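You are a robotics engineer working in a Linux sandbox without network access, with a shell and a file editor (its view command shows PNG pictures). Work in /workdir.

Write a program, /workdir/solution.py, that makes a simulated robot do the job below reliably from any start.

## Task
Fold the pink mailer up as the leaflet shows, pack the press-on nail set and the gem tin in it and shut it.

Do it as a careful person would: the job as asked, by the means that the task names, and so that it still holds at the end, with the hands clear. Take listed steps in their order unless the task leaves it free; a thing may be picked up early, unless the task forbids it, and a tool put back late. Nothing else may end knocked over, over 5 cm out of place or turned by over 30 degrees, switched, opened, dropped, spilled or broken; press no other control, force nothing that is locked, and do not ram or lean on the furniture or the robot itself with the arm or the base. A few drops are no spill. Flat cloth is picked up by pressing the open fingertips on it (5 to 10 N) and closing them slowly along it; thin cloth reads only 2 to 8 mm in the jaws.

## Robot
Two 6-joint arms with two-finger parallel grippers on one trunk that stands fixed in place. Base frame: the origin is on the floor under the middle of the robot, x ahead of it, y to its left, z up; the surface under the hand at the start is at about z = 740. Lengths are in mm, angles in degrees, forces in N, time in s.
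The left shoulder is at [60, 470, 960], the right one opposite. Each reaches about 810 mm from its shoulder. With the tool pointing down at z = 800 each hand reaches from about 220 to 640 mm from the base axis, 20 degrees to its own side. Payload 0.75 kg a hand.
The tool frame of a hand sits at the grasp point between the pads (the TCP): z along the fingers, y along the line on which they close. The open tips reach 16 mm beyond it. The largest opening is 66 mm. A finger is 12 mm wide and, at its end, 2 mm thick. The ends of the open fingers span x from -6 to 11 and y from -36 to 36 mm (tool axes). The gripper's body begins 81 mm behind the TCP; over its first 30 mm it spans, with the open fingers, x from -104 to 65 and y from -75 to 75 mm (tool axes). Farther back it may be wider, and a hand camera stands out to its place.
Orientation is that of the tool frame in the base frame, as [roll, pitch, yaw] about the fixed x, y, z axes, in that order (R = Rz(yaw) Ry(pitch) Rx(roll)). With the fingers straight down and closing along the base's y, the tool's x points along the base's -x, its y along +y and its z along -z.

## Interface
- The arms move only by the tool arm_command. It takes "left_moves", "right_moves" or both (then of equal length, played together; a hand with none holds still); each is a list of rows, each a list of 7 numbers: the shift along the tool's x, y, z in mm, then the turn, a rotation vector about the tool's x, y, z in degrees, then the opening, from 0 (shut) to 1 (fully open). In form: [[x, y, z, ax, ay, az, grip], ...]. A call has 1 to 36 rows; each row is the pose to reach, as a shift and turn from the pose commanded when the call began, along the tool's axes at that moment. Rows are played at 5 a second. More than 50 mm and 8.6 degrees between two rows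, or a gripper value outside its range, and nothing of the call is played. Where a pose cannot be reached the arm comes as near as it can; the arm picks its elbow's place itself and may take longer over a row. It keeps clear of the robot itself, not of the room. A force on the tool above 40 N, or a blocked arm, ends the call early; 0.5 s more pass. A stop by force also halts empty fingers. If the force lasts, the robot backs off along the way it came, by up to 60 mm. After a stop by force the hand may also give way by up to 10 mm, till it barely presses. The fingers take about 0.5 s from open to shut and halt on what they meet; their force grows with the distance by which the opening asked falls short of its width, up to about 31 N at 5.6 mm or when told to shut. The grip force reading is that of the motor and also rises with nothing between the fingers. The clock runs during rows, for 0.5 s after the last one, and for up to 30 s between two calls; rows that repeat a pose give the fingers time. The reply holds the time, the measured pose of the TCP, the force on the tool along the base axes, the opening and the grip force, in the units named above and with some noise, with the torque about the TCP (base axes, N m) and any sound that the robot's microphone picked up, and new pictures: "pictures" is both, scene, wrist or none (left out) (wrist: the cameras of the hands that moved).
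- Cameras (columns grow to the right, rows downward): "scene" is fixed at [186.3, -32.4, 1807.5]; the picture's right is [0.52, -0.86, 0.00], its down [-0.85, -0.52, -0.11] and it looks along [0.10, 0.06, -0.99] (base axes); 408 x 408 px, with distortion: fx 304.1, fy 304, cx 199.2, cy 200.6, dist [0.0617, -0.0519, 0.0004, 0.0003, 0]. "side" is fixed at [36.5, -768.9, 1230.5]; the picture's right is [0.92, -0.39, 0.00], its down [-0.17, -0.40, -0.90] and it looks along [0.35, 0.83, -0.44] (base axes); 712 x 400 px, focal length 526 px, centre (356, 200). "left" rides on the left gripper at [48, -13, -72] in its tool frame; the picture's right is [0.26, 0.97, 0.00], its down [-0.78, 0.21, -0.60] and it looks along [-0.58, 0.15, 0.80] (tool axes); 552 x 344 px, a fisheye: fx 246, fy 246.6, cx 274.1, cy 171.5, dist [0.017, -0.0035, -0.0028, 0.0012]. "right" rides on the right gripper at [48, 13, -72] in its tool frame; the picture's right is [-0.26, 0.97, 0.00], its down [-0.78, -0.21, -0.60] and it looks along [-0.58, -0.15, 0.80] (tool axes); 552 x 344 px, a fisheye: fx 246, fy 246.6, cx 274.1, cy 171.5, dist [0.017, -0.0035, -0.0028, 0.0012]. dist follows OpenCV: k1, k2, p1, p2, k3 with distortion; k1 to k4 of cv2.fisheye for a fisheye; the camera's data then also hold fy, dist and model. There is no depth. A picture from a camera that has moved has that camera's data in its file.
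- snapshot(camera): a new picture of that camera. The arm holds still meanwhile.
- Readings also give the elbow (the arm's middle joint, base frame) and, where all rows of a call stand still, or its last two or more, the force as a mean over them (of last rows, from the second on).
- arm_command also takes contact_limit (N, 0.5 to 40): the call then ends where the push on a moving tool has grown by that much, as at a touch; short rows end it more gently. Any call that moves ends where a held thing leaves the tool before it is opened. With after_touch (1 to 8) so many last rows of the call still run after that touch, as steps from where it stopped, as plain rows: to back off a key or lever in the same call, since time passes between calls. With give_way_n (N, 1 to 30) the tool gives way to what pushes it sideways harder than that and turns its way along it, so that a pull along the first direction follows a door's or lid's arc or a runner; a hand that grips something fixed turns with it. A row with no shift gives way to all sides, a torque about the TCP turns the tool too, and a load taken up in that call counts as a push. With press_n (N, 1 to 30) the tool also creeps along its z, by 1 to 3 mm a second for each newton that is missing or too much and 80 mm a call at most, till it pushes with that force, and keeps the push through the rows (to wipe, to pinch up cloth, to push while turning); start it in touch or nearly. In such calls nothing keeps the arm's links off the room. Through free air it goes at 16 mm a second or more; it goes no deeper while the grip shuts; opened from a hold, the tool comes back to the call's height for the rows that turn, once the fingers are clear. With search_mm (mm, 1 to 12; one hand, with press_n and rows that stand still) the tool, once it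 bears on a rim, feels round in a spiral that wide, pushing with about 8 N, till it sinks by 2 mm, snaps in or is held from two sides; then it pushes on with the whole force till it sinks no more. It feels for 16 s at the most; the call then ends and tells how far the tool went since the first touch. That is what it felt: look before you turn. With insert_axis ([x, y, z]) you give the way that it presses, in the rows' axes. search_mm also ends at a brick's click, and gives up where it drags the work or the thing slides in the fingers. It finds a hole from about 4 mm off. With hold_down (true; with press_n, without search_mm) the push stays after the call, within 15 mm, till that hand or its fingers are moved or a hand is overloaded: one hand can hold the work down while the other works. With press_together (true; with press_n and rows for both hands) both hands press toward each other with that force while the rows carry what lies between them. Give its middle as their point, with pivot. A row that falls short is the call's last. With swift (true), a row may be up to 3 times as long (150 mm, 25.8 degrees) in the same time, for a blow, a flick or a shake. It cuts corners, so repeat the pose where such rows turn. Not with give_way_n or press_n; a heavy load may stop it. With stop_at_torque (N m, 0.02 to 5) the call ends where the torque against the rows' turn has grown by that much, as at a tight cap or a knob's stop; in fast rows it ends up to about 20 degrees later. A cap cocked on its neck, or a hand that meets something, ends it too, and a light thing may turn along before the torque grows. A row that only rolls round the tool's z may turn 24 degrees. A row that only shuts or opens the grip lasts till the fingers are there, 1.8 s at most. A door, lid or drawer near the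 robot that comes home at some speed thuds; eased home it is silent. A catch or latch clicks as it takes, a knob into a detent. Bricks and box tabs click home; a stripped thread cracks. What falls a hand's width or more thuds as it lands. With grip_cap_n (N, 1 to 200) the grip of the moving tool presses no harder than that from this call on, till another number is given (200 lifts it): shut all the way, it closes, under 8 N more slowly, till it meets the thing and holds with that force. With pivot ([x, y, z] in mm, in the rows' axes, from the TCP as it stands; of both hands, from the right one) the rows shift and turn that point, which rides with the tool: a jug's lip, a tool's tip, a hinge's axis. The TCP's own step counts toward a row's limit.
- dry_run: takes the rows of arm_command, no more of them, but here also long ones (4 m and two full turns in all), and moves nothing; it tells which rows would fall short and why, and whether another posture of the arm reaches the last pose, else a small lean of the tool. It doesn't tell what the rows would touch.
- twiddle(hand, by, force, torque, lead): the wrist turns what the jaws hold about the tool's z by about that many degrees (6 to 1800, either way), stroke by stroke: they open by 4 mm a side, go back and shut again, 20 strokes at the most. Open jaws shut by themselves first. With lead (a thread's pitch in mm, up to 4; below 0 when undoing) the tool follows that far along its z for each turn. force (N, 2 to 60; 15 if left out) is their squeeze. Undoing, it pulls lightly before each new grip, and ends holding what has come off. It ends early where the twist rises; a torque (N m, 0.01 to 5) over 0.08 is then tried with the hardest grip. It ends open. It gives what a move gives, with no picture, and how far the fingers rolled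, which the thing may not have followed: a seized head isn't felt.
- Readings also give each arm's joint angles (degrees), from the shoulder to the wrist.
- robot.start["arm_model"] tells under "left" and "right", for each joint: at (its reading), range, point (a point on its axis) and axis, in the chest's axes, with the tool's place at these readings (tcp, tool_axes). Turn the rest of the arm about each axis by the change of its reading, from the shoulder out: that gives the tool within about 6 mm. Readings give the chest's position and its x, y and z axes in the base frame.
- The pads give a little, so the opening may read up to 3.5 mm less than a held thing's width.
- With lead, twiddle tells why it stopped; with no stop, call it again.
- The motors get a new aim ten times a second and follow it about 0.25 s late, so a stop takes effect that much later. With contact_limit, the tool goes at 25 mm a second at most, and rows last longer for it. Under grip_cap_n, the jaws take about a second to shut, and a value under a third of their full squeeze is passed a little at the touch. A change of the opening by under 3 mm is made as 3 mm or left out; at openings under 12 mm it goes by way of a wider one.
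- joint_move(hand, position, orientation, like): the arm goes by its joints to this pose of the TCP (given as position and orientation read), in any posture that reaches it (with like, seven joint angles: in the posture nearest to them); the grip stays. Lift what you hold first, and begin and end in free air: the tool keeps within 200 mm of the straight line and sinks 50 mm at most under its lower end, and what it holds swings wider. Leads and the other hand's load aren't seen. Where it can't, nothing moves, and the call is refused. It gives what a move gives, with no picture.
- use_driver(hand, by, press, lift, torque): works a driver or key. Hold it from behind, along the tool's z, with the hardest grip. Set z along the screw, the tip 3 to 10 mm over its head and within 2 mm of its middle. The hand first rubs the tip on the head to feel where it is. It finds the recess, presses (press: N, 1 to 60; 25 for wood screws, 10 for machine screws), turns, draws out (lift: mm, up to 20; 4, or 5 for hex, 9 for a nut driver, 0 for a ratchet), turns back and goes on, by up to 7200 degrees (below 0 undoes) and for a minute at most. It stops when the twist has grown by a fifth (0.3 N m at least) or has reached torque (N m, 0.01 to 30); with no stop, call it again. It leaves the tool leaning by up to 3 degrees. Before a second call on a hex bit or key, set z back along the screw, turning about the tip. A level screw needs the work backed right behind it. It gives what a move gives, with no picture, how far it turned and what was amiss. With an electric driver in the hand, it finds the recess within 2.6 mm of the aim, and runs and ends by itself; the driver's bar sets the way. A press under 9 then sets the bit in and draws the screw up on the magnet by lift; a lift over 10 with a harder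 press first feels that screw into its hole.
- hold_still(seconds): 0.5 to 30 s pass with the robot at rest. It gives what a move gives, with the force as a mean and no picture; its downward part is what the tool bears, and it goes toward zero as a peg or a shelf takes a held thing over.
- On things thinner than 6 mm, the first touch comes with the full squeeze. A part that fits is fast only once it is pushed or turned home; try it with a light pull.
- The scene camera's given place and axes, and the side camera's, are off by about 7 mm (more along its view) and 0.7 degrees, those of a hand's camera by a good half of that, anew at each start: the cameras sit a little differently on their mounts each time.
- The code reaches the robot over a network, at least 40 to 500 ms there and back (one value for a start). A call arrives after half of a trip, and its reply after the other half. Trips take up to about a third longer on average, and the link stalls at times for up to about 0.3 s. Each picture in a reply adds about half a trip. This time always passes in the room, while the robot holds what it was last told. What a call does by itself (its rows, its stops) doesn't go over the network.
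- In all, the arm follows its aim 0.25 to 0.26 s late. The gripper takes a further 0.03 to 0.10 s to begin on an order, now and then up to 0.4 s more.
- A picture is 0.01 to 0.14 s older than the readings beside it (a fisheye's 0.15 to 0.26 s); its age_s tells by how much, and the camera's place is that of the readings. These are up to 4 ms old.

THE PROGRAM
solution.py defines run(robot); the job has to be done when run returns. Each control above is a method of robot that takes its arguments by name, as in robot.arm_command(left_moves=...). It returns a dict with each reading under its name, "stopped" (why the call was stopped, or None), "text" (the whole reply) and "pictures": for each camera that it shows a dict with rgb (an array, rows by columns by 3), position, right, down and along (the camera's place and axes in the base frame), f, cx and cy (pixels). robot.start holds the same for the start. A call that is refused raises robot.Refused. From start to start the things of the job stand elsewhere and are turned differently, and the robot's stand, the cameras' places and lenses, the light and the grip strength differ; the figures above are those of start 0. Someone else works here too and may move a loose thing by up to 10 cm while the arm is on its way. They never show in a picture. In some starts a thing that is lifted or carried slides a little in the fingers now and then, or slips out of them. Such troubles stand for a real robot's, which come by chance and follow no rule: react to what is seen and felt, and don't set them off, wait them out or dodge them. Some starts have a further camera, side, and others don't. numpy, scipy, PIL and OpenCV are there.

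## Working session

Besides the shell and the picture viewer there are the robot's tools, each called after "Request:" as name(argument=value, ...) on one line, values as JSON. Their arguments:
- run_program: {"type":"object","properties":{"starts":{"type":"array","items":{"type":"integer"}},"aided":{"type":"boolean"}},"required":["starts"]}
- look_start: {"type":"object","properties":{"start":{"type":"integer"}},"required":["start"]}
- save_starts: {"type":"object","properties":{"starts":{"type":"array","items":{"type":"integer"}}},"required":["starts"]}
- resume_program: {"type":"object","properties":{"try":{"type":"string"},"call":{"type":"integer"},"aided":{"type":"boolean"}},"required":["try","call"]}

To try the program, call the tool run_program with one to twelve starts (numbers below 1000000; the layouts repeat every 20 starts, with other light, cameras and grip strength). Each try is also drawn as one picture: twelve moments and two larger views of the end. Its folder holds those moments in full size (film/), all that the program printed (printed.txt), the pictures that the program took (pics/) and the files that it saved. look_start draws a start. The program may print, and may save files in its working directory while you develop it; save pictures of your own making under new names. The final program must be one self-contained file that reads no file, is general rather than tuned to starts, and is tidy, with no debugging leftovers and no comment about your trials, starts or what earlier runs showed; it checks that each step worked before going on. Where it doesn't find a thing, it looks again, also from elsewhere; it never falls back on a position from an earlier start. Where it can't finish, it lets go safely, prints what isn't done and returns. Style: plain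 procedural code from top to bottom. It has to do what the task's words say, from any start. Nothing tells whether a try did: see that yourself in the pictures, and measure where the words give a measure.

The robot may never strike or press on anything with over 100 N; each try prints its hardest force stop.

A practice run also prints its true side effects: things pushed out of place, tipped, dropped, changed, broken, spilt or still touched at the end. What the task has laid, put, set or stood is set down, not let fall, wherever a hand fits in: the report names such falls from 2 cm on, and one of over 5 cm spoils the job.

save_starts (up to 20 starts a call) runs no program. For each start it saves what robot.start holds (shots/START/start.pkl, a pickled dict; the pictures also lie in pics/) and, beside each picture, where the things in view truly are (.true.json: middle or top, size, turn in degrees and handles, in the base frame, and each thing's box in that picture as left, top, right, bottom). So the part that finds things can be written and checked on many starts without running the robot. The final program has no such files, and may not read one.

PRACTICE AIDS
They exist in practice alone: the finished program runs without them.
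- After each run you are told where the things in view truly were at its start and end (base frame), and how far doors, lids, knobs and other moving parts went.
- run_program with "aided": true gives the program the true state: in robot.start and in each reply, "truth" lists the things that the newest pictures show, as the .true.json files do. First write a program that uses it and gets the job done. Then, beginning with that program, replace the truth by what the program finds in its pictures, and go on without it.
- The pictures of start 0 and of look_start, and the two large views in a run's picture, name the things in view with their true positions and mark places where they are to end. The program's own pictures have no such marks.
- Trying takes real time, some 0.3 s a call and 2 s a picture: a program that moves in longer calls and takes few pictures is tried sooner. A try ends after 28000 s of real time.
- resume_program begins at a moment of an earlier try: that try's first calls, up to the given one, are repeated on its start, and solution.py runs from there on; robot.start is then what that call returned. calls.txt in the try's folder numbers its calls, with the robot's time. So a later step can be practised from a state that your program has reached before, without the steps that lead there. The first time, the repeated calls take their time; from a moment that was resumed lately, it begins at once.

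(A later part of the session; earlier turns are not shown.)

```bash
cd /workdir && ./lg 053 item
```

```text
== 053_start11
0 ## lay_out  t=0
26 cal (351 -51 34)e(-4.4 3.1 0.3)
51 see slr (351 -51 34)e(-4.4 3.1 0.4) d0.01
58 see slr (373 -21 -0)e(-5.1 3.1 -0.3) d0.02
65 see slr (385 -15 -7)e(-4.4 2.7 0.7) d0.02
103 cal (387 -17 -7)e(-1.8 0.8 0.6)
103 ## start_creases right t=246
108 see sl (388 -17 -7)e(-2.5 1.1 0.6) d0.01
119 see sl (389 -15 -9)e(-2.0 1.3 0.3) f=-0/1 b=15/15 d0.01
125 see sr (389 -15 -9)e(-1.7 1.9 0.4) d0.01
135 see sl (393 -10 -6)e(-2.3 1.3 0.6) f=9/9 b=16/16 d0.01
136 ## raise_front left t=337
141 see sl (393 -10 -6)e(-2.2 1.3 0.6) d0.01
149 see sl (394 -10 -7)e(-2.3 0.9 0.1) f=79/78 lfe=-9/-10 rfe=-10/-10 d0.01
155 see sl (394 -11 -8)e(-3.3 1.3 0.3) f=85/84 lfe=-14/-15 rfe=-17/-15 d0.01
156 ## raise_back right t=404
161 see sr (395 -10 -8)e(-2.4 1.9 0.3) d0.00
168 see sr (396 -9 -7)e(-2.0 1.3 0.3) b=40/41 l=5/4 d0.00
175 see sr (396 -9 -7)e(-1.8 1.7 0.4) d0.00
183 see sr (396 -10 -7)e(-1.8 1.4 -0.1) f=80/79 b=79/79 lbe=-10/-9 rbe=-8/-9 d0.00
191 see sr (394 -10 -7)e(-2.6 1.5 0.7) f=69/68 b=85/85 lbe=-17/-11 rbe=-11/-11 d0.01
192 ## drag [390.   0.   0.] t=497
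199 see slr (392 -1 -1)e(-2.9 1.6 0.5) d0.01
199 ## fold_ears left t=512
204 see sl (392 -1 -2)e(-3.3 1.5 0.4) d0.01
213 see sl (369 3 8)e(-2.1 1.0 -0.2) b=83/85 lbe=89/3 d0.02
220 see sl (389 -1 0)e(-3.1 1.1 0.1) f=85/84 lfe=89/6 lbe=89/3 d0.01
221 ## fold_ears right t=583
226 see sr (390 -1 0)e(-2.1 1.3 0.1) lfe=89/6 lbe=89/3 d0.01
235 see sr (364 -6 -11)e(-1.3 0.8 0.3) b=84/85 lfe=89/6 lbe=89/3 rbe=89/3 d0.05
237 SHORT right hand  row 3 (row 3: the arm would meet the robot's body; short by 10.0 mm and
243 see sr (363 -5 -10)e(-3.4 1.6 -0.1) f=71/69 lfe=89/6 lbe=88/3 rfe=89/81 rbe=89/3 d0.01
244 ## stand_upright right t=655
249 see sr (364 -5 -10)e(-2.4 1.7 -0.3) lfe=89/6 lbe=88/3 rfe=89/81 rbe=89/3 d0.01
256 see sr (364 -5 -10)e(-2.4 1.5 -0.3) b=85/85 lfe=89/6 lbe=88/3 rfe=89/81 rbe=89/3 d0.01
263 see sr (364 -6 -10)e(-2.5 1.5 -0.3) b=85/85 lfe=89/6 lbe=88/3 rfe=89/81 rbe=89/3 d0.01
270 see sr (364 -6 -10)e(-2.4 1.4 -0.3) b=85/85 lfe=89/6 lbe=88/3 rfe=89/81 rbe=89/3 d0.01
277 see sr (364 -6 -10)e(-2.2 1.4 -0.3) b=85/85 lfe=89/6 lbe=88/2 rfe=89/81 rbe=89/3 d0.01
PRINT The job is not finished: the back wall does not stand square.
== 053_start5
0 ## lay_out  t=0
26 cal (386 -35 -53)e(3.7 1.5 -0.1)
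47 see slr (386 -36 -53)e(4.0 1.4 -0.1) d0.01
54 see slr (386 19 0)e(4.1 1.4 0.0) d0.01
61 see slr (387 15 8)e(4.1 1.4 -0.0) d0.02
101 cal (385 13 8)e(1.7 -1.0 -0.1)
101 ## start_creases left t=249
106 see sr (385 13 8)e(1.7 -1.2 -0.0) d0.02
117 see sr (385 12 8)e(1.3 -0.9 -0.6) f=-0/1 b=16/16 d0.01
123 see sl (385 12 8)e(1.4 -0.8 -0.6) d0.00
133 see sr (386 8 7)e(1.3 -1.2 -0.5) f=9/10 b=17/16 d0.01
134 ## raise_front right t=342
139 see sr (387 7 7)e(2.0 -1.2 -0.5) d0.01
147 see sr (388 8 8)e(0.7 -1.1 -0.6) f=82/81 lfe=-18/-16 rfe=-25/-16 d0.00
149 STOP row 28 (right hand): the force at 40 N 
157 see slr (412 7 17)e(3.1 -0.1 0.0) TILT16 b=-0/16 lfe=-13/-19 rfe=-25/-19 d0.07
162 see sr (412 0 17)e(0.9 -1.6 -0.0) rfe=-23/-19 d0.01
163 ## raise_back left t=424
168 see sl (413 4 17)e(2.1 -1.1 -0.0) rfe=-23/-19 d0.01
175 see sl (414 3 16)e(1.6 -1.6 0.1) b=41/42 l=2/2 rfe=-23/-19 d0.00
182 see sl (414 4 16)e(1.1 -0.9 -0.6) rfe=-23/-19 d0.00
186 STOP row 8 (left hand): the force at 47 N 
194 LOST slr (414 4 16)e(51.1 -2.9 -18.6) b=40/92 lbe=0/-7 rfe=-23/-19 rbe=0/-7 d0.54
198 LOST slr (414 4 16)e(51.1 -2.9 -18.6) b=40/92 lbe=0/-7 rfe=-23/-19 rbe=0/-7 d0.59
202 LOST slr (414 4 16)e(51.1 -2.9 -18.6) b=40/92 lbe=0/-7 rfe=-23/-19 rbe=0/-7 d0.51
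PRINT The job is not finished: the mailer is not to be seen.
```

```bash
cd /workdir && wc -l src/*.py && cat src/a_core.py src/b_see.py
```

```text
  212 src/a_core.py
  213 src/b_see.py
  187 src/c_move.py
  124 src/d_prep.py
  130 src/e_items.py
  390 src/f_fold.py
   60 src/g_run.py
 1316 total
"""Folds the pink mailer as its leaflet shows, packs the nail set and the gem tin in it and shuts it.

Lengths are in mm, angles in degrees and forces in N. The mailer's frame has its origin under the middle of its
floor, x toward the lid, y to the left and z up. One hand holds the card down while the other folds; as the card
springs back, each crease is bent well past its final angle.
"""
import itertools
import re

import cv2
import numpy as np
from scipy.linalg import block_diag
from scipy.ndimage import map_coordinates
from scipy.spatial.transform import Rotation

TABLE = 740
HANDS = ('left', 'right')
OTHER = {'left': 'right', 'right': 'left'}
SIDE = {'left': 1, 'right': -1}
TRIES = 4
S = {}


class Stopped(Exception):
    """A move was cut short."""


class Unfinished(Exception):
    """A part of the job can't be done."""


# ---------------------------------------------------------------- geometry

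def V(*values):
    return np.array(values, float)


def cs(angle):
    return np.cos(np.radians(angle)), np.sin(np.radians(angle))


def Rx(angle):
    c, s = cs(angle)
    return np.array([[1, 0, 0], [0, c, -s], [0, s, c]])


def Ry(angle):
    c, s = cs(angle)
    return np.array([[c, 0, s], [0, 1, 0], [-s, 0, c]])


def Rz(angle):
    c, s = cs(angle)
    return np.array([[c, -s, 0], [s, c, 0], [0, 0, 1]])


def turn(vector):
    return cv2.Rodrigues(np.radians(V(*vector)))[0]


def turn_between(R0, R1):
    return Rotation.from_matrix(R0.T @ R1).as_rotvec(degrees=True)


def ramp(x, *knots):
    """The broken line through the (x, value) knots, at x."""
    return np.interp(x, *zip(*knots))


def sweep(first, last, step):
    return np.linspace(first, last, int(abs(last - first) / step) + 2)


# ---------------------------------------------------------------- the arms

TIPS = V(4, 0, 18)                                  # the point between the fingertips, in the tool's frame
STIFFNESS = V(85, 265, 227, 78, 60, 15)             # N m per radian at each joint
FRICTION = V(0.3, 0.6, 0.45, 0.25, 0.25, 0.3)       # how far each joint trails its command
SAG = V(0, -0.25, 0.15, 0, 0, 0)
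MIDDLE = V(380, 0, TABLE)


def shoulder(hand):
    return V(60, 470 * SIDE[hand], 960.2)


def chain(hand, q):
    """The tool's place and turn, and a point on each joint's axis and those axes."""
    s, base = -SIDE[hand], shoulder(hand)
    waist = Rz(s * q[0])
    upper = waist @ Ry(q[1])
    lower = upper @ Ry(q[2])
    rolled = lower @ Rz(s * q[3])
    R = rolled @ Ry(q[4]) @ Rz(s * q[5])
    elbow = base + upper @ V(59.55, 0, 300)
    wrist = elbow + lower[:, 2] * 300
    axes = [V(0, 0, s), waist[:, 1], waist[:, 1], s * lower[:, 2], rolled[:, 1], s * R[:, 2]]
    return wrist + R[:, 2] * 199.75, R, np.array([base, base, elbow, wrist, wrist, wrist]), np.array(axes)


def joints(hand, p, R):
    s, w = -SIDE[hand], p - R[:, 2] * 199.75 - shoulder(hand)
    upper, crank = np.hypot(59.55, 300), np.arctan2(59.55, 300)
    bend = np.arccos(np.clip((w @ w - upper ** 2 - 300 ** 2) / (600 * upper), -1, 1))
    rise = np.arctan2(np.hypot(w[0], w[1]), w[2]) - np.arctan2(300 * np.sin(bend), upper + 300 * np.cos(bend))
    waist = np.arctan2(w[1], w[0])
    M = (Rz(np.degrees(waist)) @ Ry(np.degrees(rise + bend))).T @ R
    return np.degrees([s * waist, rise - crank, bend + crank, s * np.arctan2(M[1, 2], M[0, 2]),
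                       np.arccos(np.clip(M[2, 2], -1, 1)), s * np.arctan2(M[2, 1], -M[2, 0])])


def errors(fit, camera):
    """A camera's turn and shift on its mount, then its arm's turn and shift as a whole and the joints' offsets."""
    return V(*[fit[camera, i] for i in range(18)])


def true_pose(hand, q, fit):
    e = errors(fit, hand)
    p, R = chain(hand, q + e[12:])[:2]
    B = turn(e[6:9])
    return B @ (p - MIDDLE) + MIDDLE + e[9:12], B @ R


def joints_for(hand, aim):
    """The joint readings at which the fingertips are truly where the aim says; the roll stays within its range."""
    e = errors(S['fit'], hand)
    B = turn(e[6:9])
    q = joints(hand, B.T @ (aim['p'] - aim['R'] @ TIPS - MIDDLE - e[9:12]) + MIDDLE, B.T @ aim['R'])
    q[5] = (q[5] + 172) % 360 - 172
    return np.clip(q - e[12:], -172, 172)


def read_pose(hand):
    reply = S['reply']
    return V(*reply[hand + '_position']), Rotation.from_euler('xyz', reply[hand + '_orientation'], True).as_matrix()


# ---------------------------------------------------------------- the mailer

def mirrored(points):
    return [(x, -y) for x, y in points[::-1]]


def blank_panels():
    """For each panel of the flat blank: its parent, a point on its crease, the crease's axis and its outline."""
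    across = {'floor': (None, 0, 0, [(-51.5, 88.3), (51.5, 88.3)]),
              'front': ('floor', -51.5, 1, [(-102, 3), (-111, 13), (-111, 84), (-51.5, 84)]),
              'back': ('floor', 51.5, -1, [(51.5, 84), (110.7, 84)]),
              'lid': ('back', 110.7, -1, [(110.7, 77), (210, 77)]),
              'tuck': ('lid', 210, -1, [(210, 72.5), (243, 72.5), (254, 69), (260.5, 60), (263, 50)])}
    ear = [(55, 85), (107.5, 85), (107.5, 108), (93, 133), (55, 133)]
    along = {'front ear': ('front', 85, [(-x, y) for x, y in ear[::-1]]),
             'back ear': ('back', 85, ear),
             'outer wall': ('floor', 88.3, [(-52.5, 88.3), (52.5, 88.3), (52.5, 147.2), (-52.5, 147.2)]),
             'wall top': ('outer wall', 147.2, [(-50, 147.2), (50, 147.2), (50, 154.1), (-50, 154.1)]),
             'inner wall': ('wall top', 154.1, [(-48.5, 154.1), (48.5, 154.1), (45.5, 212), (-45.5, 212)]),
             'wing': ('lid', 77, [(112, 77), (202, 77), (201, 82), (184.5, 127.5), (160, 127.5), (151, 125.3),
                                  (133, 112.5), (123.5, 103), (113, 82)])}
    panels = {name: (parent, V(x, 0, 1.5), V(0, way, 0), (half + mirrored(half))[::-1])
              for name, (parent, x, way, half) in across.items()}
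    for hand, (name, (parent, y, outline)) in itertools.product(HANDS, along.items()):
        s = SIDE[hand]
        panels[f'{hand} {name}'] = (parent if parent in across else f'{hand} {parent}', V(0, s * y, 1.5), V(s, 0, 0),
                                    outline if s > 0 else mirrored(outline))
    return panels


def blank_edges():
    """Points along the panels' outlines: where they lie, the way out of the panel, and the panel's number."""
    rows = []
    for number, (_, _, _, outline) in enumerate(PANELS.values()):
        for a, b in zip(np.array(outline), np.roll(outline, -1, 0)):
            length = np.linalg.norm(b - a)
            for u in np.linspace(0, 1, int(length / 6) + 1, endpoint=False):
                rows.append([*(a + (b - a) * u), 1.5, (b - a)[1] / length, (a - b)[0] / length, 0, number, u > 0])
    rows = np.array(rows)
    return rows[:, :3], rows[:, 3:6], rows[:, 6].astype(int), rows[:, 7] > 0


PANELS = blank_panels()
EDGE, EDGE_OUT, EDGE_PANEL, EDGE_STRAIGHT = blank_edges()
UPRIGHT = {'front': 90, 'back': 90}


def frames(folds):
    """The turn and shift that take each panel from the flat blank to its place at these fold angles."""
    found = {}
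    for name, (parent, crease, axis, _) in PANELS.items():
        R0, t0 = found.get(parent, (np.eye(3), np.zeros(3)))
        R = turn(axis * folds.get(name, 0))
        found[name] = R0 @ R, R0 @ (crease - R @ crease) + t0
    return found


def on(name, folds, point):
    """Where a point of the flat blank comes to lie with its panel, and the panel's inward normal."""
    R, t = frames(folds)[name]
    return R @ V(*point) + t, R[:, 2]


def placing(fit):
    return Rz(fit['yaw']), V(fit['x'], fit['y'], TABLE)


def outline(fit):
    """The edge points in the base frame, with the way out of their panel and its normal."""
    MR, Mt = placing(fit)
    R, t = (np.array(part) for part in zip(*frames(fit).values()))
    R, t = (MR @ R)[EDGE_PANEL], (t @ MR.T + Mt)[EDGE_PANEL]
    return np.einsum('nij,nj->ni', R, EDGE) + t, np.einsum('nij,nj->ni', R, EDGE_OUT), R[:, :, 2]


# ---------------------------------------------------------------- seeing

PLAY = {'scene': V(0.03, 0.03, 0.03, 0.3, 0.3, 0.3), 'left': V(0.2, 0.2, 0.2, 0.7, 0.7, 0.7),
        'right': V(0.2, 0.2, 0.2, 0.7, 0.7, 0.7)}


def given_pose(picture):
    axes = np.c_[picture['right'], picture['down'], picture['along']]
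    return Rotation.from_matrix(axes).as_matrix(), V(*picture['position'])


def camera_pose(view, fit, nudge=np.zeros(6)):
    camera = view['camera']
    R, t = view['given']
    if camera in HANDS:
        p, tool = true_pose(camera, view['joints'], fit)
        R, t = tool @ S['mount'][camera][0], p + tool @ S['mount'][camera][1]
    e = errors(fit, camera)[:6] + nudge
    return R @ turn(e[:3]), t + R @ e[3:]


def project(view, pose, points):
    x, y, z = ((points - pose[1]) @ pose[0]).T
    if view.get('model') == 'fisheye':
        r = np.hypot(x, y) + 1e-9
        angle = np.minimum(np.arctan2(r, z), 1.7)
        scale = angle * np.polyval([*view['dist'][::-1], 1], angle ** 2) / r
        u, v = x * scale, y * scale
    else:
        k1, k2, p1, p2, k3 = view.get('dist', np.zeros(5))
        x, y = x / z, y / z
        r2 = x * x + y * y
        scale = np.polyval([k3, k2, k1, 1], np.minimum(r2, 1.5))
        u, v = x * scale + 2 * p1 * x * y + p2 * (r2 + 2 * x * x), y * scale + p1 * (r2 + 2 * y * y) + 2 * p2 * x * y
    return np.c_[view['f'] * u + view['cx'], view.get('fy', view['f']) * v + view['cy']]


def from_above(view, image, middle, half, pitch, z=TABLE):
    """The image laid on the level plane at z, rows along x and columns along y, and the places of its cells."""
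    steps = np.arange(-(half // pitch), half // pitch + 1) * pitch
    places = np.stack(np.meshgrid(middle[0] + steps, middle[1] + steps, [z], indexing='ij'), -1)[:, :, 0]
    pixels = project(view, camera_pose(view, S['fit']), places.reshape(-1, 3)).reshape(len(steps), -1, 2)
    return cv2.remap(image.astype(np.float32), pixels.astype(np.float32), None, cv2.INTER_LINEAR), places[..., :2]


def make_view(camera, picture):
    """A picture with its colours told relative to the table's. Pink runs from -1 (table) to 1; 0 is neither."""
    view = dict(picture, camera=camera, given=given_pose(picture))
    if camera in HANDS:
        R = view['given'][0] @ S['mount'][camera][0].T
        view['joints'] = joints(camera, view['given'][1] - R @ S['mount'][camera][1], R)
    r, g, b = cv2.split(cv2.GaussianBlur(picture['rgb'].astype(np.float32), (0, 0), 0.6) + 4)
    colour = np.dstack([np.log(r / g), np.log(b / g), np.maximum(r, g)])
    top = from_above(view, colour, (440, 0), 420, 10)[0][20:-20].reshape(-1, 3)
    top = top[top[:, 2] > 0.5 * np.percentile(top[:, 2], 95)]
    wood = np.median(top[top[:, 1] <= np.percentile(top[:, 1], 10) + 0.08], 0)
    red, blue, light = colour[..., 0] - wood[0], colour[..., 1] - wood[1], colour[..., 2] / wood[2]
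    grey = red - 0.29 * blue < -0.11
    pink = np.clip((blue + 0.7 * red) / 0.23 - 1, -1, 1) * (~grey & (light > 0.3))
    return dict(view, pink=pink, white=grey & (light > 0.6), red=red, blue=blue, light=light)


def take(camera):
    return make_view(camera, S['robot'].snapshot(camera=camera)['pictures'][camera])


def cover(view, pixels):
    """The part of the picture that the mailer covers, given its edge points' pixels."""
    mask = np.zeros(view['pink'].shape, np.uint8)
    corners = np.round(pixels * 16).astype(np.int32)
    for number in range(len(PANELS)):
        cv2.fillPoly(mask, [corners[EDGE_PANEL == number]], 1, shift=4)
    return mask


def covered(view, fit):
    return cover(view, project(view, camera_pose(view, fit), outline(fit)[0]))


def pink_edges(view, fit, nudge, reach):
    """The edge points on the mailer's silhouette where pink ends within reach: that pixel and the way out there."""
    pose = camera_pose(view, fit, nudge)
    points, out, normal = outline(fit)
    pixels = project(view, pose, points)
    way = (project(view, pose, points + np.cross(normal, out)) - pixels)[:, ::-1] * (1, -1)
    way /= np.linalg.norm(way, axis=1, keepdims=True) + 1e-9
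    way *= np.sign(np.sum(way * (project(view, pose, points + out) - pixels), 1, keepdims=True))

    def along(image, offsets):
        places = pixels[:, None] + way[:, None] * offsets[:, None]
        return map_coordinates(image, [places[..., 1], places[..., 0]], order=1)

    mask = along(cover(view, pixels).astype(np.float32), V(-2.5, 2.5, 5))
    rim = EDGE_STRAIGHT & (mask[:, 0] > 0.5) & (mask[:, 1:].max(1) < 0.5)
    offsets = np.arange(-reach, reach + 0.1, 0.5)
    profile = along(view['pink'], np.arange(-reach - 3, reach + 3.1, 0.5))
    drop = np.lib.stride_tricks.sliding_window_view(profile, 13, 1) @ np.sign(6 - np.arange(13)) / 6
    best = (drop - 0.4 * abs(offsets) / reach).argmax(1)
    peak = drop[np.arange(len(drop)), best]
    weight = np.clip(drop - 0.75 * peak[:, None], 0, None) * (abs(offsets - offsets[best, None]) < 3) + 1e-12
    found = np.flatnonzero(rim & (peak > 1.15))
    shift = weight @ offsets / weight.sum(1)

    # where the card's cut edge is turned away from the camera, the nearer face bounds the pink
    sight = pose[1] - points
    face = 1.5 * normal * (np.sign(np.sum(sight * normal, 1)) * (np.sum(sight * out, 1) < 0))[:, None]
    shift -= np.sum(way * (project(view, pose, points + face) - pixels), 1)
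    return found, (pixels + way * shift[:, None])[found], way[found]


def refine(views, names, spread, reaches):
    """Changes the named values, whose covariance is spread, till the mailer's silhouette lies on the pink edges.

    Gives the new fit, its covariance and the share of the edges found that it explains."""
    n = len(names)
    prior = block_diag(np.linalg.inv(spread), *[np.diag(PLAY[view['camera']] ** -2) for view in views])
    change = np.zeros(len(prior))

    def changed(d):
        return {**S['fit'], **{name: S['fit'][name] + d[i] for i, name in enumerate(names)}}, d[n:].reshape(-1, 6)

    def misfit(d):
        fit, nudges = changed(d)
        points = outline(fit)[0]
        return np.concatenate([np.sum((project(view, camera_pose(view, fit, nudge), points[found]) - pixels) * way, 1)
                               for view, nudge, (found, pixels, way) in zip(views, nudges, edges)])

    for reach in reaches:
        fit, nudges = changed(change)
        edges = [pink_edges(view, fit, nudge, reach) for view, nudge in zip(views, nudges)]
        miss = misfit(change)
        slope = np.array([misfit(change + d) - miss for d in 0.01 * np.eye(len(change))]).T / 0.01
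        left = miss
        for _ in range(5):
            weight = 0.25 / (max(0.8, reach / 5) ** 2 + left ** 2)
            knowledge = slope.T @ (slope * weight[:, None]) + prior
            step = -np.linalg.solve(knowledge, slope.T @ (weight * miss) + prior @ change)
            left = miss + slope @ step
        change += step
    return changed(change)[0], np.linalg.inv(knowledge)[:n, :n], np.sum(abs(left) < 1.5)


def doubt(views, fit):
    """How much of what the mailer should cover is seen to be bare table."""
    seen = np.concatenate([view['pink'][covered(view, fit) > 0] for view in views])
    return (np.sum(seen < -0.3) + 1) / (np.sum(abs(seen) > 0.3) + 1)


def search(view):
    """Finds the mailer, folded as it is, anywhere on the table."""
    seen, places = from_above(view, view['pink'], MIDDLE, 560, 4)
    options = []
    for yaw in range(-180, 180, 4):
        guess = dict(S['fit'], yaw=yaw)
        shape = from_above(view, covered(view, guess), (guess['x'], guess['y']), 280, 4)[0]
        _, score, _, (column, row) = cv2.minMaxLoc(cv2.matchTemplate(seen, shape, cv2.TM_CCORR))
        options.append((score, *places[row + len(shape) // 2, column + len(shape) // 2], yaw))
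    S['fit'].update(zip(('x', 'y', 'yaw'), max(options)[1:]))


def scan(views, name, expected):
    """Sets a fold to the angle at which the mailer covers the most pink, leaning to the expected one."""
    def merit(angle):
        fit = {**S['fit'], name: angle}
        return sum(view['pink'][covered(view, fit) > 0].sum() for view in views) - abs(angle - expected)

    S['fit'][name] = max([expected, *range(-60 if 'ear' in name else 0, 125, 4)], key=merit)


def measure(views, expected):
    """Updates the mailer's place and folds; expected holds the folds that were worked on."""
    S['fit'].update(expected)
    S['bent'] += [name for name in expected if name not in S['bent']]
    names = ['x', 'y', 'yaw', *S['bent']]
    spread = np.diag(V(8, 8, 3, *[8 if name in expected else 3 for name in S['bent']]) ** 2)
    before = dict(S['fit'])
    for _ in range(2):
        S['fit'] = refine(views, names[:3], spread[:3, :3], (12, 6))[0]
        for name in [*expected] * min(2, len(expected)):
            scan(views, name, expected[name])
        S['fit'] = refine(views, names, spread, (8, 4, 3, 3))[0]
        if doubt(views, S['fit']) < 0.08:
            return True
        S['fit'] = dict(before)
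        search(views[0])
    S['fit'] = before
    return False


def find_item(view, item, near, within, top=TABLE + 17):
    """The middle of an item's top and the heading of its long side, or None."""
    pitch = 2 if view['camera'] == 'scene' else 1
    teal = view['blue'] > 0.12 - 0.1 * view['red'] * (item == 'nail set')
    mark = (view['red'] < -0.5) & (view['light'] > 0.08) & (teal == (item == 'gem tin'))
    layers, places = from_above(view, np.dstack([mark, view['white']]), near, within, pitch, top)
    mark = cv2.morphologyEx((layers[..., 0] > 0.5).astype(np.uint8), cv2.MORPH_OPEN, np.ones((4 // pitch,) * 2))
    count, labels = cv2.connectedComponents(cv2.dilate(mark, np.ones((16 // pitch,) * 2)))
    for label in sorted(range(1, count), key=lambda k: mark[labels == k].sum(), reverse=True):
        cells = places[(labels == label) & (mark > 0)]
        values, vectors = np.linalg.eigh(np.cov(cells.T) if len(cells) > 2 else np.eye(2))
        across, along = vectors.T
        ends = np.percentile(cells @ vectors, (1, 99), axis=0)
        width, length = ends[1] - ends[0]
        middle = vectors @ ends.mean(0)
        if item == 'gem tin' and 26 < width and length < 48:
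            return middle, 0
        if item == 'nail set' and 14 < width < 36 and 56 < length < 84:
            offset = (places - middle) @ across
            beside = layers[..., 1] * (abs((places - middle) @ along) < 40) * (abs(offset) < 36)
            return middle + 6 * across * np.sign(np.sum(beside * offset)), np.degrees(np.arctan2(along[1], along[0]))
    return None
```

```bash
cd /workdir && cat src/c_move.py src/d_prep.py
```

```text
# ---------------------------------------------------------------- moving

def lean(hand, tilt, spin, heading=90):
    """The tool's turn with the fingers leaning inward from the hand's side. At spin 0 the camera is nearest to
    the robot, at 90 it is on the outside."""
    c, s = cs(-SIDE[hand] * heading)
    return turn(tilt * V(s, -c, 0)) @ Rz(-SIDE[hand] * spin) @ Ry(180)


def aim_at(p, R, gap=0, force=(0, 0, 0)):
    """An aim in the base frame: the point between the fingertips, the tool's turn, the opening and the push."""
    return {'p': V(*p), 'R': R, 'gap': gap, 'force': V(*force), 'finger': 0, 'rows': 0, 'stuck': False}


def at(p, R, gap=0, force=(0, 0, 0), finger=(0, 0, 0)):
    """An aim in the mailer's frame. With finger, p is the tip of the finger that lies that way."""
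    MR, Mt = placing(S['fit'])
    which = np.sign(R[:, 1] @ finger)
    return dict(aim_at(MR @ (V(*p) - R[:, 1] * which * gap / 2) + Mt, MR @ R, gap, MR @ V(*force)), finger=which)


def shifted(aim, x=0, y=0, z=0):
    return aim_at(aim['p'] + Rz(S['fit']['yaw']) @ V(x, y, z), aim['R'], aim['gap'])


def backed(aim, distance):
    return aim_at(aim['p'] - aim['R'][:, 2] * distance, aim['R'], aim['gap'])


def slowly(aim, rows):
    return dict(aim, rows=rows)


def tip_height(hand):
    p, R = true_pose(hand, joints(hand, *read_pose(hand)), S['fit'])
    return (p + R @ (TIPS + V(0, S['aim'][hand]['finger'] * S['reply'][hand + '_opening'] / 2, 0)))[2] - TABLE


def adopt(hand):
    """Takes the hand's measured pose as its aim."""
    S['joints'][hand] = joints(hand, *read_pose(hand))
    p, R = true_pose(hand, S['joints'][hand], S['fit'])
    S['aim'][hand] = aim_at(p + R @ TIPS, R, S['aim'][hand]['gap'])


def split(hand, aims, step, swing):
    """The way through the aims, one aim a row."""
    a, way = S['aim'][hand], []
    for b in aims:
        rotation = turn_between(a['R'], b['R'])
        needs = np.linalg.norm([(b['p'] - a['p']) / step, rotation / swing, (b['force'] - a['force']) / 3], axis=1)
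        for u in np.linspace(0, 1, (b['rows'] or int(needs.max()) + 1) + 1)[1:]:
            way.append(dict(b, R=a['R'] @ turn(rotation * u),
                            **{key: a[key] + (b[key] - a[key]) * u for key in ('p', 'gap', 'force')}))
        a = b
    return way


def command(hand, aim):
    """The pose to command, beyond the aim by the joints' friction and by what they yield to the push."""
    q = joints_for(hand, aim)
    if not aim['stuck']:
        S['drag'][hand] = np.clip(S['drag'][hand] + (q - S['joints'][hand]) / 0.4, -1, 1)
    S['joints'][hand], S['aim'][hand] = q, aim
    p, R, points, axes = chain(hand, q)
    touch = p + R @ (TIPS + V(0, aim['finger'] * aim['gap'] / 2, 0))
    torque = np.sum(axes * np.cross((touch - points) / 1000, aim['force']), 1)
    return (*chain(hand, q + S['drag'][hand] * FRICTION + SAG + np.degrees(torque / STIFFNESS))[:2], aim['gap'])


def bridge(a, b):
    """Rows from the poses a to the poses b, each within the limits of a row."""
    rotation = {hand: turn_between(a[hand][1], b[hand][1]) for hand in HANDS}
    count = max(max(np.linalg.norm(b[hand][0] - a[hand][0]) / 49, np.linalg.norm(rotation[hand]) / 8.4)
                for hand in HANDS)
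    return [{hand: (a[hand][0] + (b[hand][0] - a[hand][0]) * u, a[hand][1] @ turn(rotation[hand] * u), b[hand][2])
             for hand in HANDS} for u in np.linspace(0, 1, int(count) + 2)[1:]]


def row_to(hand, p, R, gap):
    p0, R0 = S['told'][hand]
    return [*map(float, [*R0.T @ (p - p0), *turn_between(R0, R), np.clip(gap / 66, 0, 1)])]


def go(plans, step=30, swing=7, carrying=False, **options):
    """Takes each hand in plans through its list of aims; the other keeps its place and its push."""
    ways = {hand: split(hand, plans.get(hand, [slowly(S['aim'][hand], 1)]), step, swing) for hand in HANDS}
    path = [{hand: command(hand, way[min(i, len(way) - 1)]) for hand, way in ways.items()}
            for i in range(max(map(len, ways.values())))]
    cuts = 0
    while path:
        rows, sources = [], []
        for i, poses in enumerate(path):
            rows += bridge(rows[-1] if rows else S['told'], poses)
            sources += [i] * (len(rows) - len(sources))
        moves = {hand + '_moves': [row_to(hand, *row[hand]) for row in rows[:36]] for hand in HANDS
                 if hand in plans or np.linalg.norm(rows[:36][-1][hand][0] - S['told'][hand][0]) > 0.2}
        reply = S['reply'] = S['robot'].arm_command(pictures='none', **moves, **options)
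        S['clicks'] += reply['text'].count('heard: click')
        # card that slides out of a pinch counts as a lost load
        cut = re.search(r'out of reach.*?row (\d+)', reply['text']) \
            or not carrying and re.search(r'row (\d+).*left the tool', reply['stopped'] or '')
        played = int(cut[1]) if cut else min(len(rows), 36)
        for hand in HANDS:
            if reply['stopped'] or hand + ' hand out of reach' in reply['text']:
                S['told'][hand] = read_pose(hand)
                S['adrift'].add(hand)
            elif hand + '_moves' in moves:
                S['told'][hand] = rows[played - 1][hand][:2]
        cuts += bool(cut)
        if cuts > 8 or reply['stopped'] and not cut:
            for hand in HANDS:
                adopt(hand)
            raise Stopped(reply['stopped'] or 'out of reach')
        path = path[sources[played - 1] + 1 if cut or played == len(rows) else sources[played]:]


def anchor(hand):
    """After a call that was cut short, makes the arm's commanded pose the one that the rows count from."""
    if hand in S['adrift']:
        p, R = S['told'][hand]
        S['reply'] = S['robot'].joint_move(hand=hand, position=p.tolist(),
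                                           orientation=Rotation.from_matrix(R).as_euler('xyz', True).tolist())
        S['adrift'].remove(hand)


def move(hand, aims, step=30, **options):
    go({hand: aims}, step, **options)


def against(hand, aims, step, share):
    """Moves one hand while the holding hand bears a share of its sideways push."""
    holding = S['aim'][OTHER[hand]]
    way = [slowly(aim, 1) for aim in split(hand, aims, step, 6)]
    counter = [dict(holding, force=holding['force'] * V(0, 0, 1) - share * aim['force'] * V(1, 1, 0), rows=1)
               for aim in way]
    go({hand: way, OTHER[hand]: counter})


def in_mailer(place):
    return (place[:2] - (fold('x'), fold('y'))) @ Rz(fold('yaw'))[:2, :2]


def route(hand, goal, height):
    """Up to height, across with the joints turning evenly, and down to the goal. Once the lid stands, the hand
    turns only beside the mailer."""
    def ends(aim):
        above = shifted(aim, z=max(0, TABLE + height - aim['p'][2]))
        out = max(0, 200 - in_mailer(aim['p'])[1] * SIDE[hand]) * (fold('back') > 60)
        return above, shifted(above, y=out * SIDE[hand])

    (up, a), (down, b) = ends(S['aim'][hand]), ends(goal)
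    qa, qb = joints_for(hand, a), joints_for(hand, b)
    way = [up, a]
    for u in np.linspace(0, 1, int(abs(qb - qa).max() / 7.5) + 2)[1:-1]:
        R = true_pose(hand, qa + (qb - qa) * u, S['fit'])[1]
        way.append(aim_at(a['p'] + (b['p'] - a['p']) * u, R, a['gap'] + (b['gap'] - a['gap']) * u))
    return way + [b, down, goal]


def travel(hand, goal, height, **options):
    go({hand: route(hand, goal, height)}, 45, 8.2, **options)


def outpost(hand):
    """The place beside the mailer from which a hand looks at it."""
    R = Rz(np.clip(fold('yaw'), -10, 10))
    return aim_at(placing(S['fit'])[1] + R @ V(0, 240 * SIDE[hand], 135), R @ lean(hand, 15, 90), 66)


def look(*hands, **expected):
    """Measures the mailer with the scene camera and from these hands' outposts."""
    expected = {name.replace('_', ' '): angle for name, angle in expected.items()}
    for extra in (0, 40, -40):
        if hands:
            go({hand: route(hand, shifted(outpost(hand), extra, 0, abs(extra)), 100) for hand in hands}, 45, 8.2)
        for hand in hands:
            anchor(hand)
        if measure([take(camera) for camera in ('scene', *hands)], expected):
            return
    raise Unfinished('the mailer is not to be seen')


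def fold(name):
    return S['fit'].get(name, 0)


# ---------------------------------------------------------------- getting ready

WORKPLACE = V(390, 0, 0)
# where a hand looks at the blank from: x, y on its own side, height, tilt and spin
FIRST_VIEWS = [(400, 210, 140, 10, 90), (420, 150, 130, 20, 135), (460, 110, 130, 25, 160), (300, 110, 130, 25, 0),
               (380, 90, 130, 40, -90)]
CLOSE_VIEWS = [(380, 230, 120, 18, 90), (460, 70, 90, 14, 180), (470, 90, 100, 45, 140), (290, 90, 90, 42, 0),
               (320, 130, 90, 10, 45), (400, 70, 120, 62, -90), (370, 40, 100, 8, -90), (480, 80, 90, 50, -165)]


def begin(robot):
    S.update(robot=robot, reply=robot.start, clicks=0, bent=[], packed={}, adrift=set(), mount={}, told={}, joints={},
             drag={hand: np.zeros(6) for hand in HANDS}, aim={hand: {'gap': 66} for hand in HANDS},
             fit={'x': MIDDLE[0], 'y': 0, 'yaw': 0})
    scene = [0.5] * 3 + [5] * 3
    arm = [0.3] * 3 + [3] * 3 + [0.5] * 3 + [3] * 3 + [1.2] * 3 + [3] * 3
    S['unknown'] = ['x', 'y', 'yaw', *[('scene', i) for i in range(6)], *itertools.product(HANDS, range(18))]
    S['spread'] = np.diag(V(50, 50, 20, *scene, *arm, *arm) ** 2)
    S['fit'].update({key: 0 for key in itertools.product(('scene', *HANDS), range(18))})
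    for hand in HANDS:
        (p, R), (axes, place) = read_pose(hand), given_pose(robot.start['pictures'][hand])
        S['mount'][hand] = R.T @ axes, R.T @ (place - p)
        S['told'][hand] = p, R
        adopt(hand)


def aside(hand):
    return aim_at((400, 400 * SIDE[hand], TABLE + 190), lean(hand, 0, 90), 66)


def stand_aside():
    go({hand: route(hand, aside(hand), 150) for hand in HANDS}, 45, 8.2)


def learn(view):
    """Lets one picture of the flat blank improve the mounting errors of the arms and cameras."""
    fit, spread, explained = refine([view], S['unknown'], S['spread'], (40, 25, 15, 8, 4, 3, 3))
    good = explained > 40 and doubt([view], fit) < 0.05
    if good:
        S['fit'], S['spread'] = fit, spread
    return good


def calibrate(viewpoints):
    """Finds the flat blank and learns from it where the fingertips and the cameras truly are."""
    S['spread'][:3, :3] += np.diag(V(50, 50, 20) ** 2)
    stand_aside()
    for _ in range(TRIES):
        view = take('scene')
        search(view)
        if learn(view):
            break
    else:
        raise Unfinished('the flat mailer is not to be seen')
    offset = V(*np.clip([S['fit']['x'] - WORKPLACE[0], S['fit']['y']], (-20, -200), (20, 200)), TABLE)
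    for hand in HANDS:
        s = SIDE[hand]
        for x, y, z, tilt, spin in viewpoints:
            travel(hand, aim_at(offset * V(1, s * offset[1] > 0, 1) + V(x, s * y, z), lean(hand, tilt, spin), 66), 80)
            learn(take(hand))
        travel(hand, aside(hand), 130)


def choose_workplace():
    """The hand that is to work at the lid, and a pose of the blank that brings the lid within that hand's reach
    and keeps both clear of the leaflet."""
    view = take('scene')
    white, places = from_above(view, view['white'] & (view['light'] > 0.8), (700, 0), 360, 4)
    leaflet = places[cv2.erode((white > 0.5).astype(np.uint8), np.ones((3, 3))) > 0]
    leaflet = leaflet[leaflet[:, 0] > 520]
    options = []
    for x, y, yaw, hand in itertools.product(range(385, 364, -5), range(-45, 46, 15), range(-12, 13, 2), HANDS):
        ahead, beside = ((leaflet - (x, y)) @ Rz(yaw)[:2, :2]).T * [[1], [SIDE[hand]]]
        room = ahead[(beside > -75) & (beside < 250)].min(initial=320) - 263
        reach = np.linalg.norm((V(x, y, 0) + Rz(yaw) @ V(221, 241 * SIDE[hand], 0) - shoulder(hand))[:2])
        cost = np.sum(V((385 - x) / 8, y / 25, yaw / 7, max(0, 20 - room) / 4.5, max(0, reach - 543) / 4) ** 2)
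        options.append((cost - room / 500, hand, x, y, yaw))
    _, hand, *pose = min(options)
    return hand, V(*pose)


def drag(pose):
    """Slides the mailer to the pose x, y, yaw, with one hand's fingertips on the flat card at each side."""
    def tips(hand, point, u, z, push=0):
        x, y, yaw = now + (pose - now) * u
        return aim_at(V(x, y, TABLE + z) + Rz(yaw) @ V(point[0], point[1] * SIDE[hand], 0), lean(hand, 35, 0, 75), 0,
                      (0, 0, -push))

    def handiest(hand):
        flat = [(0, 175)] + [(-78, 108), (78, 108), (155, 100)] * (not S['bent'])
        return min(flat, key=lambda point: max(abs(tips(hand, point, u, 0)['p'][0] - 385) for u in (0, 1)))

    def slide(hand, point):
        level = tip_height(hand)
        way = tips(hand, point, 1, 0)['p'] - tips(hand, point, 0, 0)['p']
        rubbing = V(0, 0, -8) + 5.5 * way / max(8, np.linalg.norm(way))
        return [dict(tips(hand, point, u, level), force=rubbing, rows=1) for u in np.linspace(0, 1, rows)] \
            + [slowly(tips(hand, point, 1, level, 3), 4), tips(hand, point, 1, 25)]

    for attempt in range(TRIES + 2):
        now = V(fold('x'), fold('y'), fold('yaw'))
        if np.all(abs(pose - now) < V(6, 10, 2) * (1 + attempt / 3)):
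            return
        points = {hand: handiest(hand) for hand in HANDS}
        rows = 6 + int(np.linalg.norm((pose - now) * V(1, 1, 3)) / 9)
        go({hand: route(hand, tips(hand, points[hand], 0, 25), 90) for hand in HANDS}, 45, 8.2)
        go({hand: [tips(hand, points[hand], 0, 4), slowly(tips(hand, points[hand], 0, 3, 8), 5)] for hand in HANDS}, 10)
        go({hand: slide(hand, points[hand]) for hand in HANDS}, 10)
        S['fit'].update(zip(('x', 'y', 'yaw'), pose))
        look(*HANDS)
    raise Unfinished('the mailer cannot be brought within reach')


def lay_out():
    """Clears the table's middle, brings the blank there and chooses the hand that works at the lid."""
    calibrate(FIRST_VIEWS)
    S['lid hand'], pose = choose_workplace()
    for item in WIDTH:
        make_room(item, pose[1])
    look(*HANDS)
    drag(pose)
    calibrate(CLOSE_VIEWS)
```

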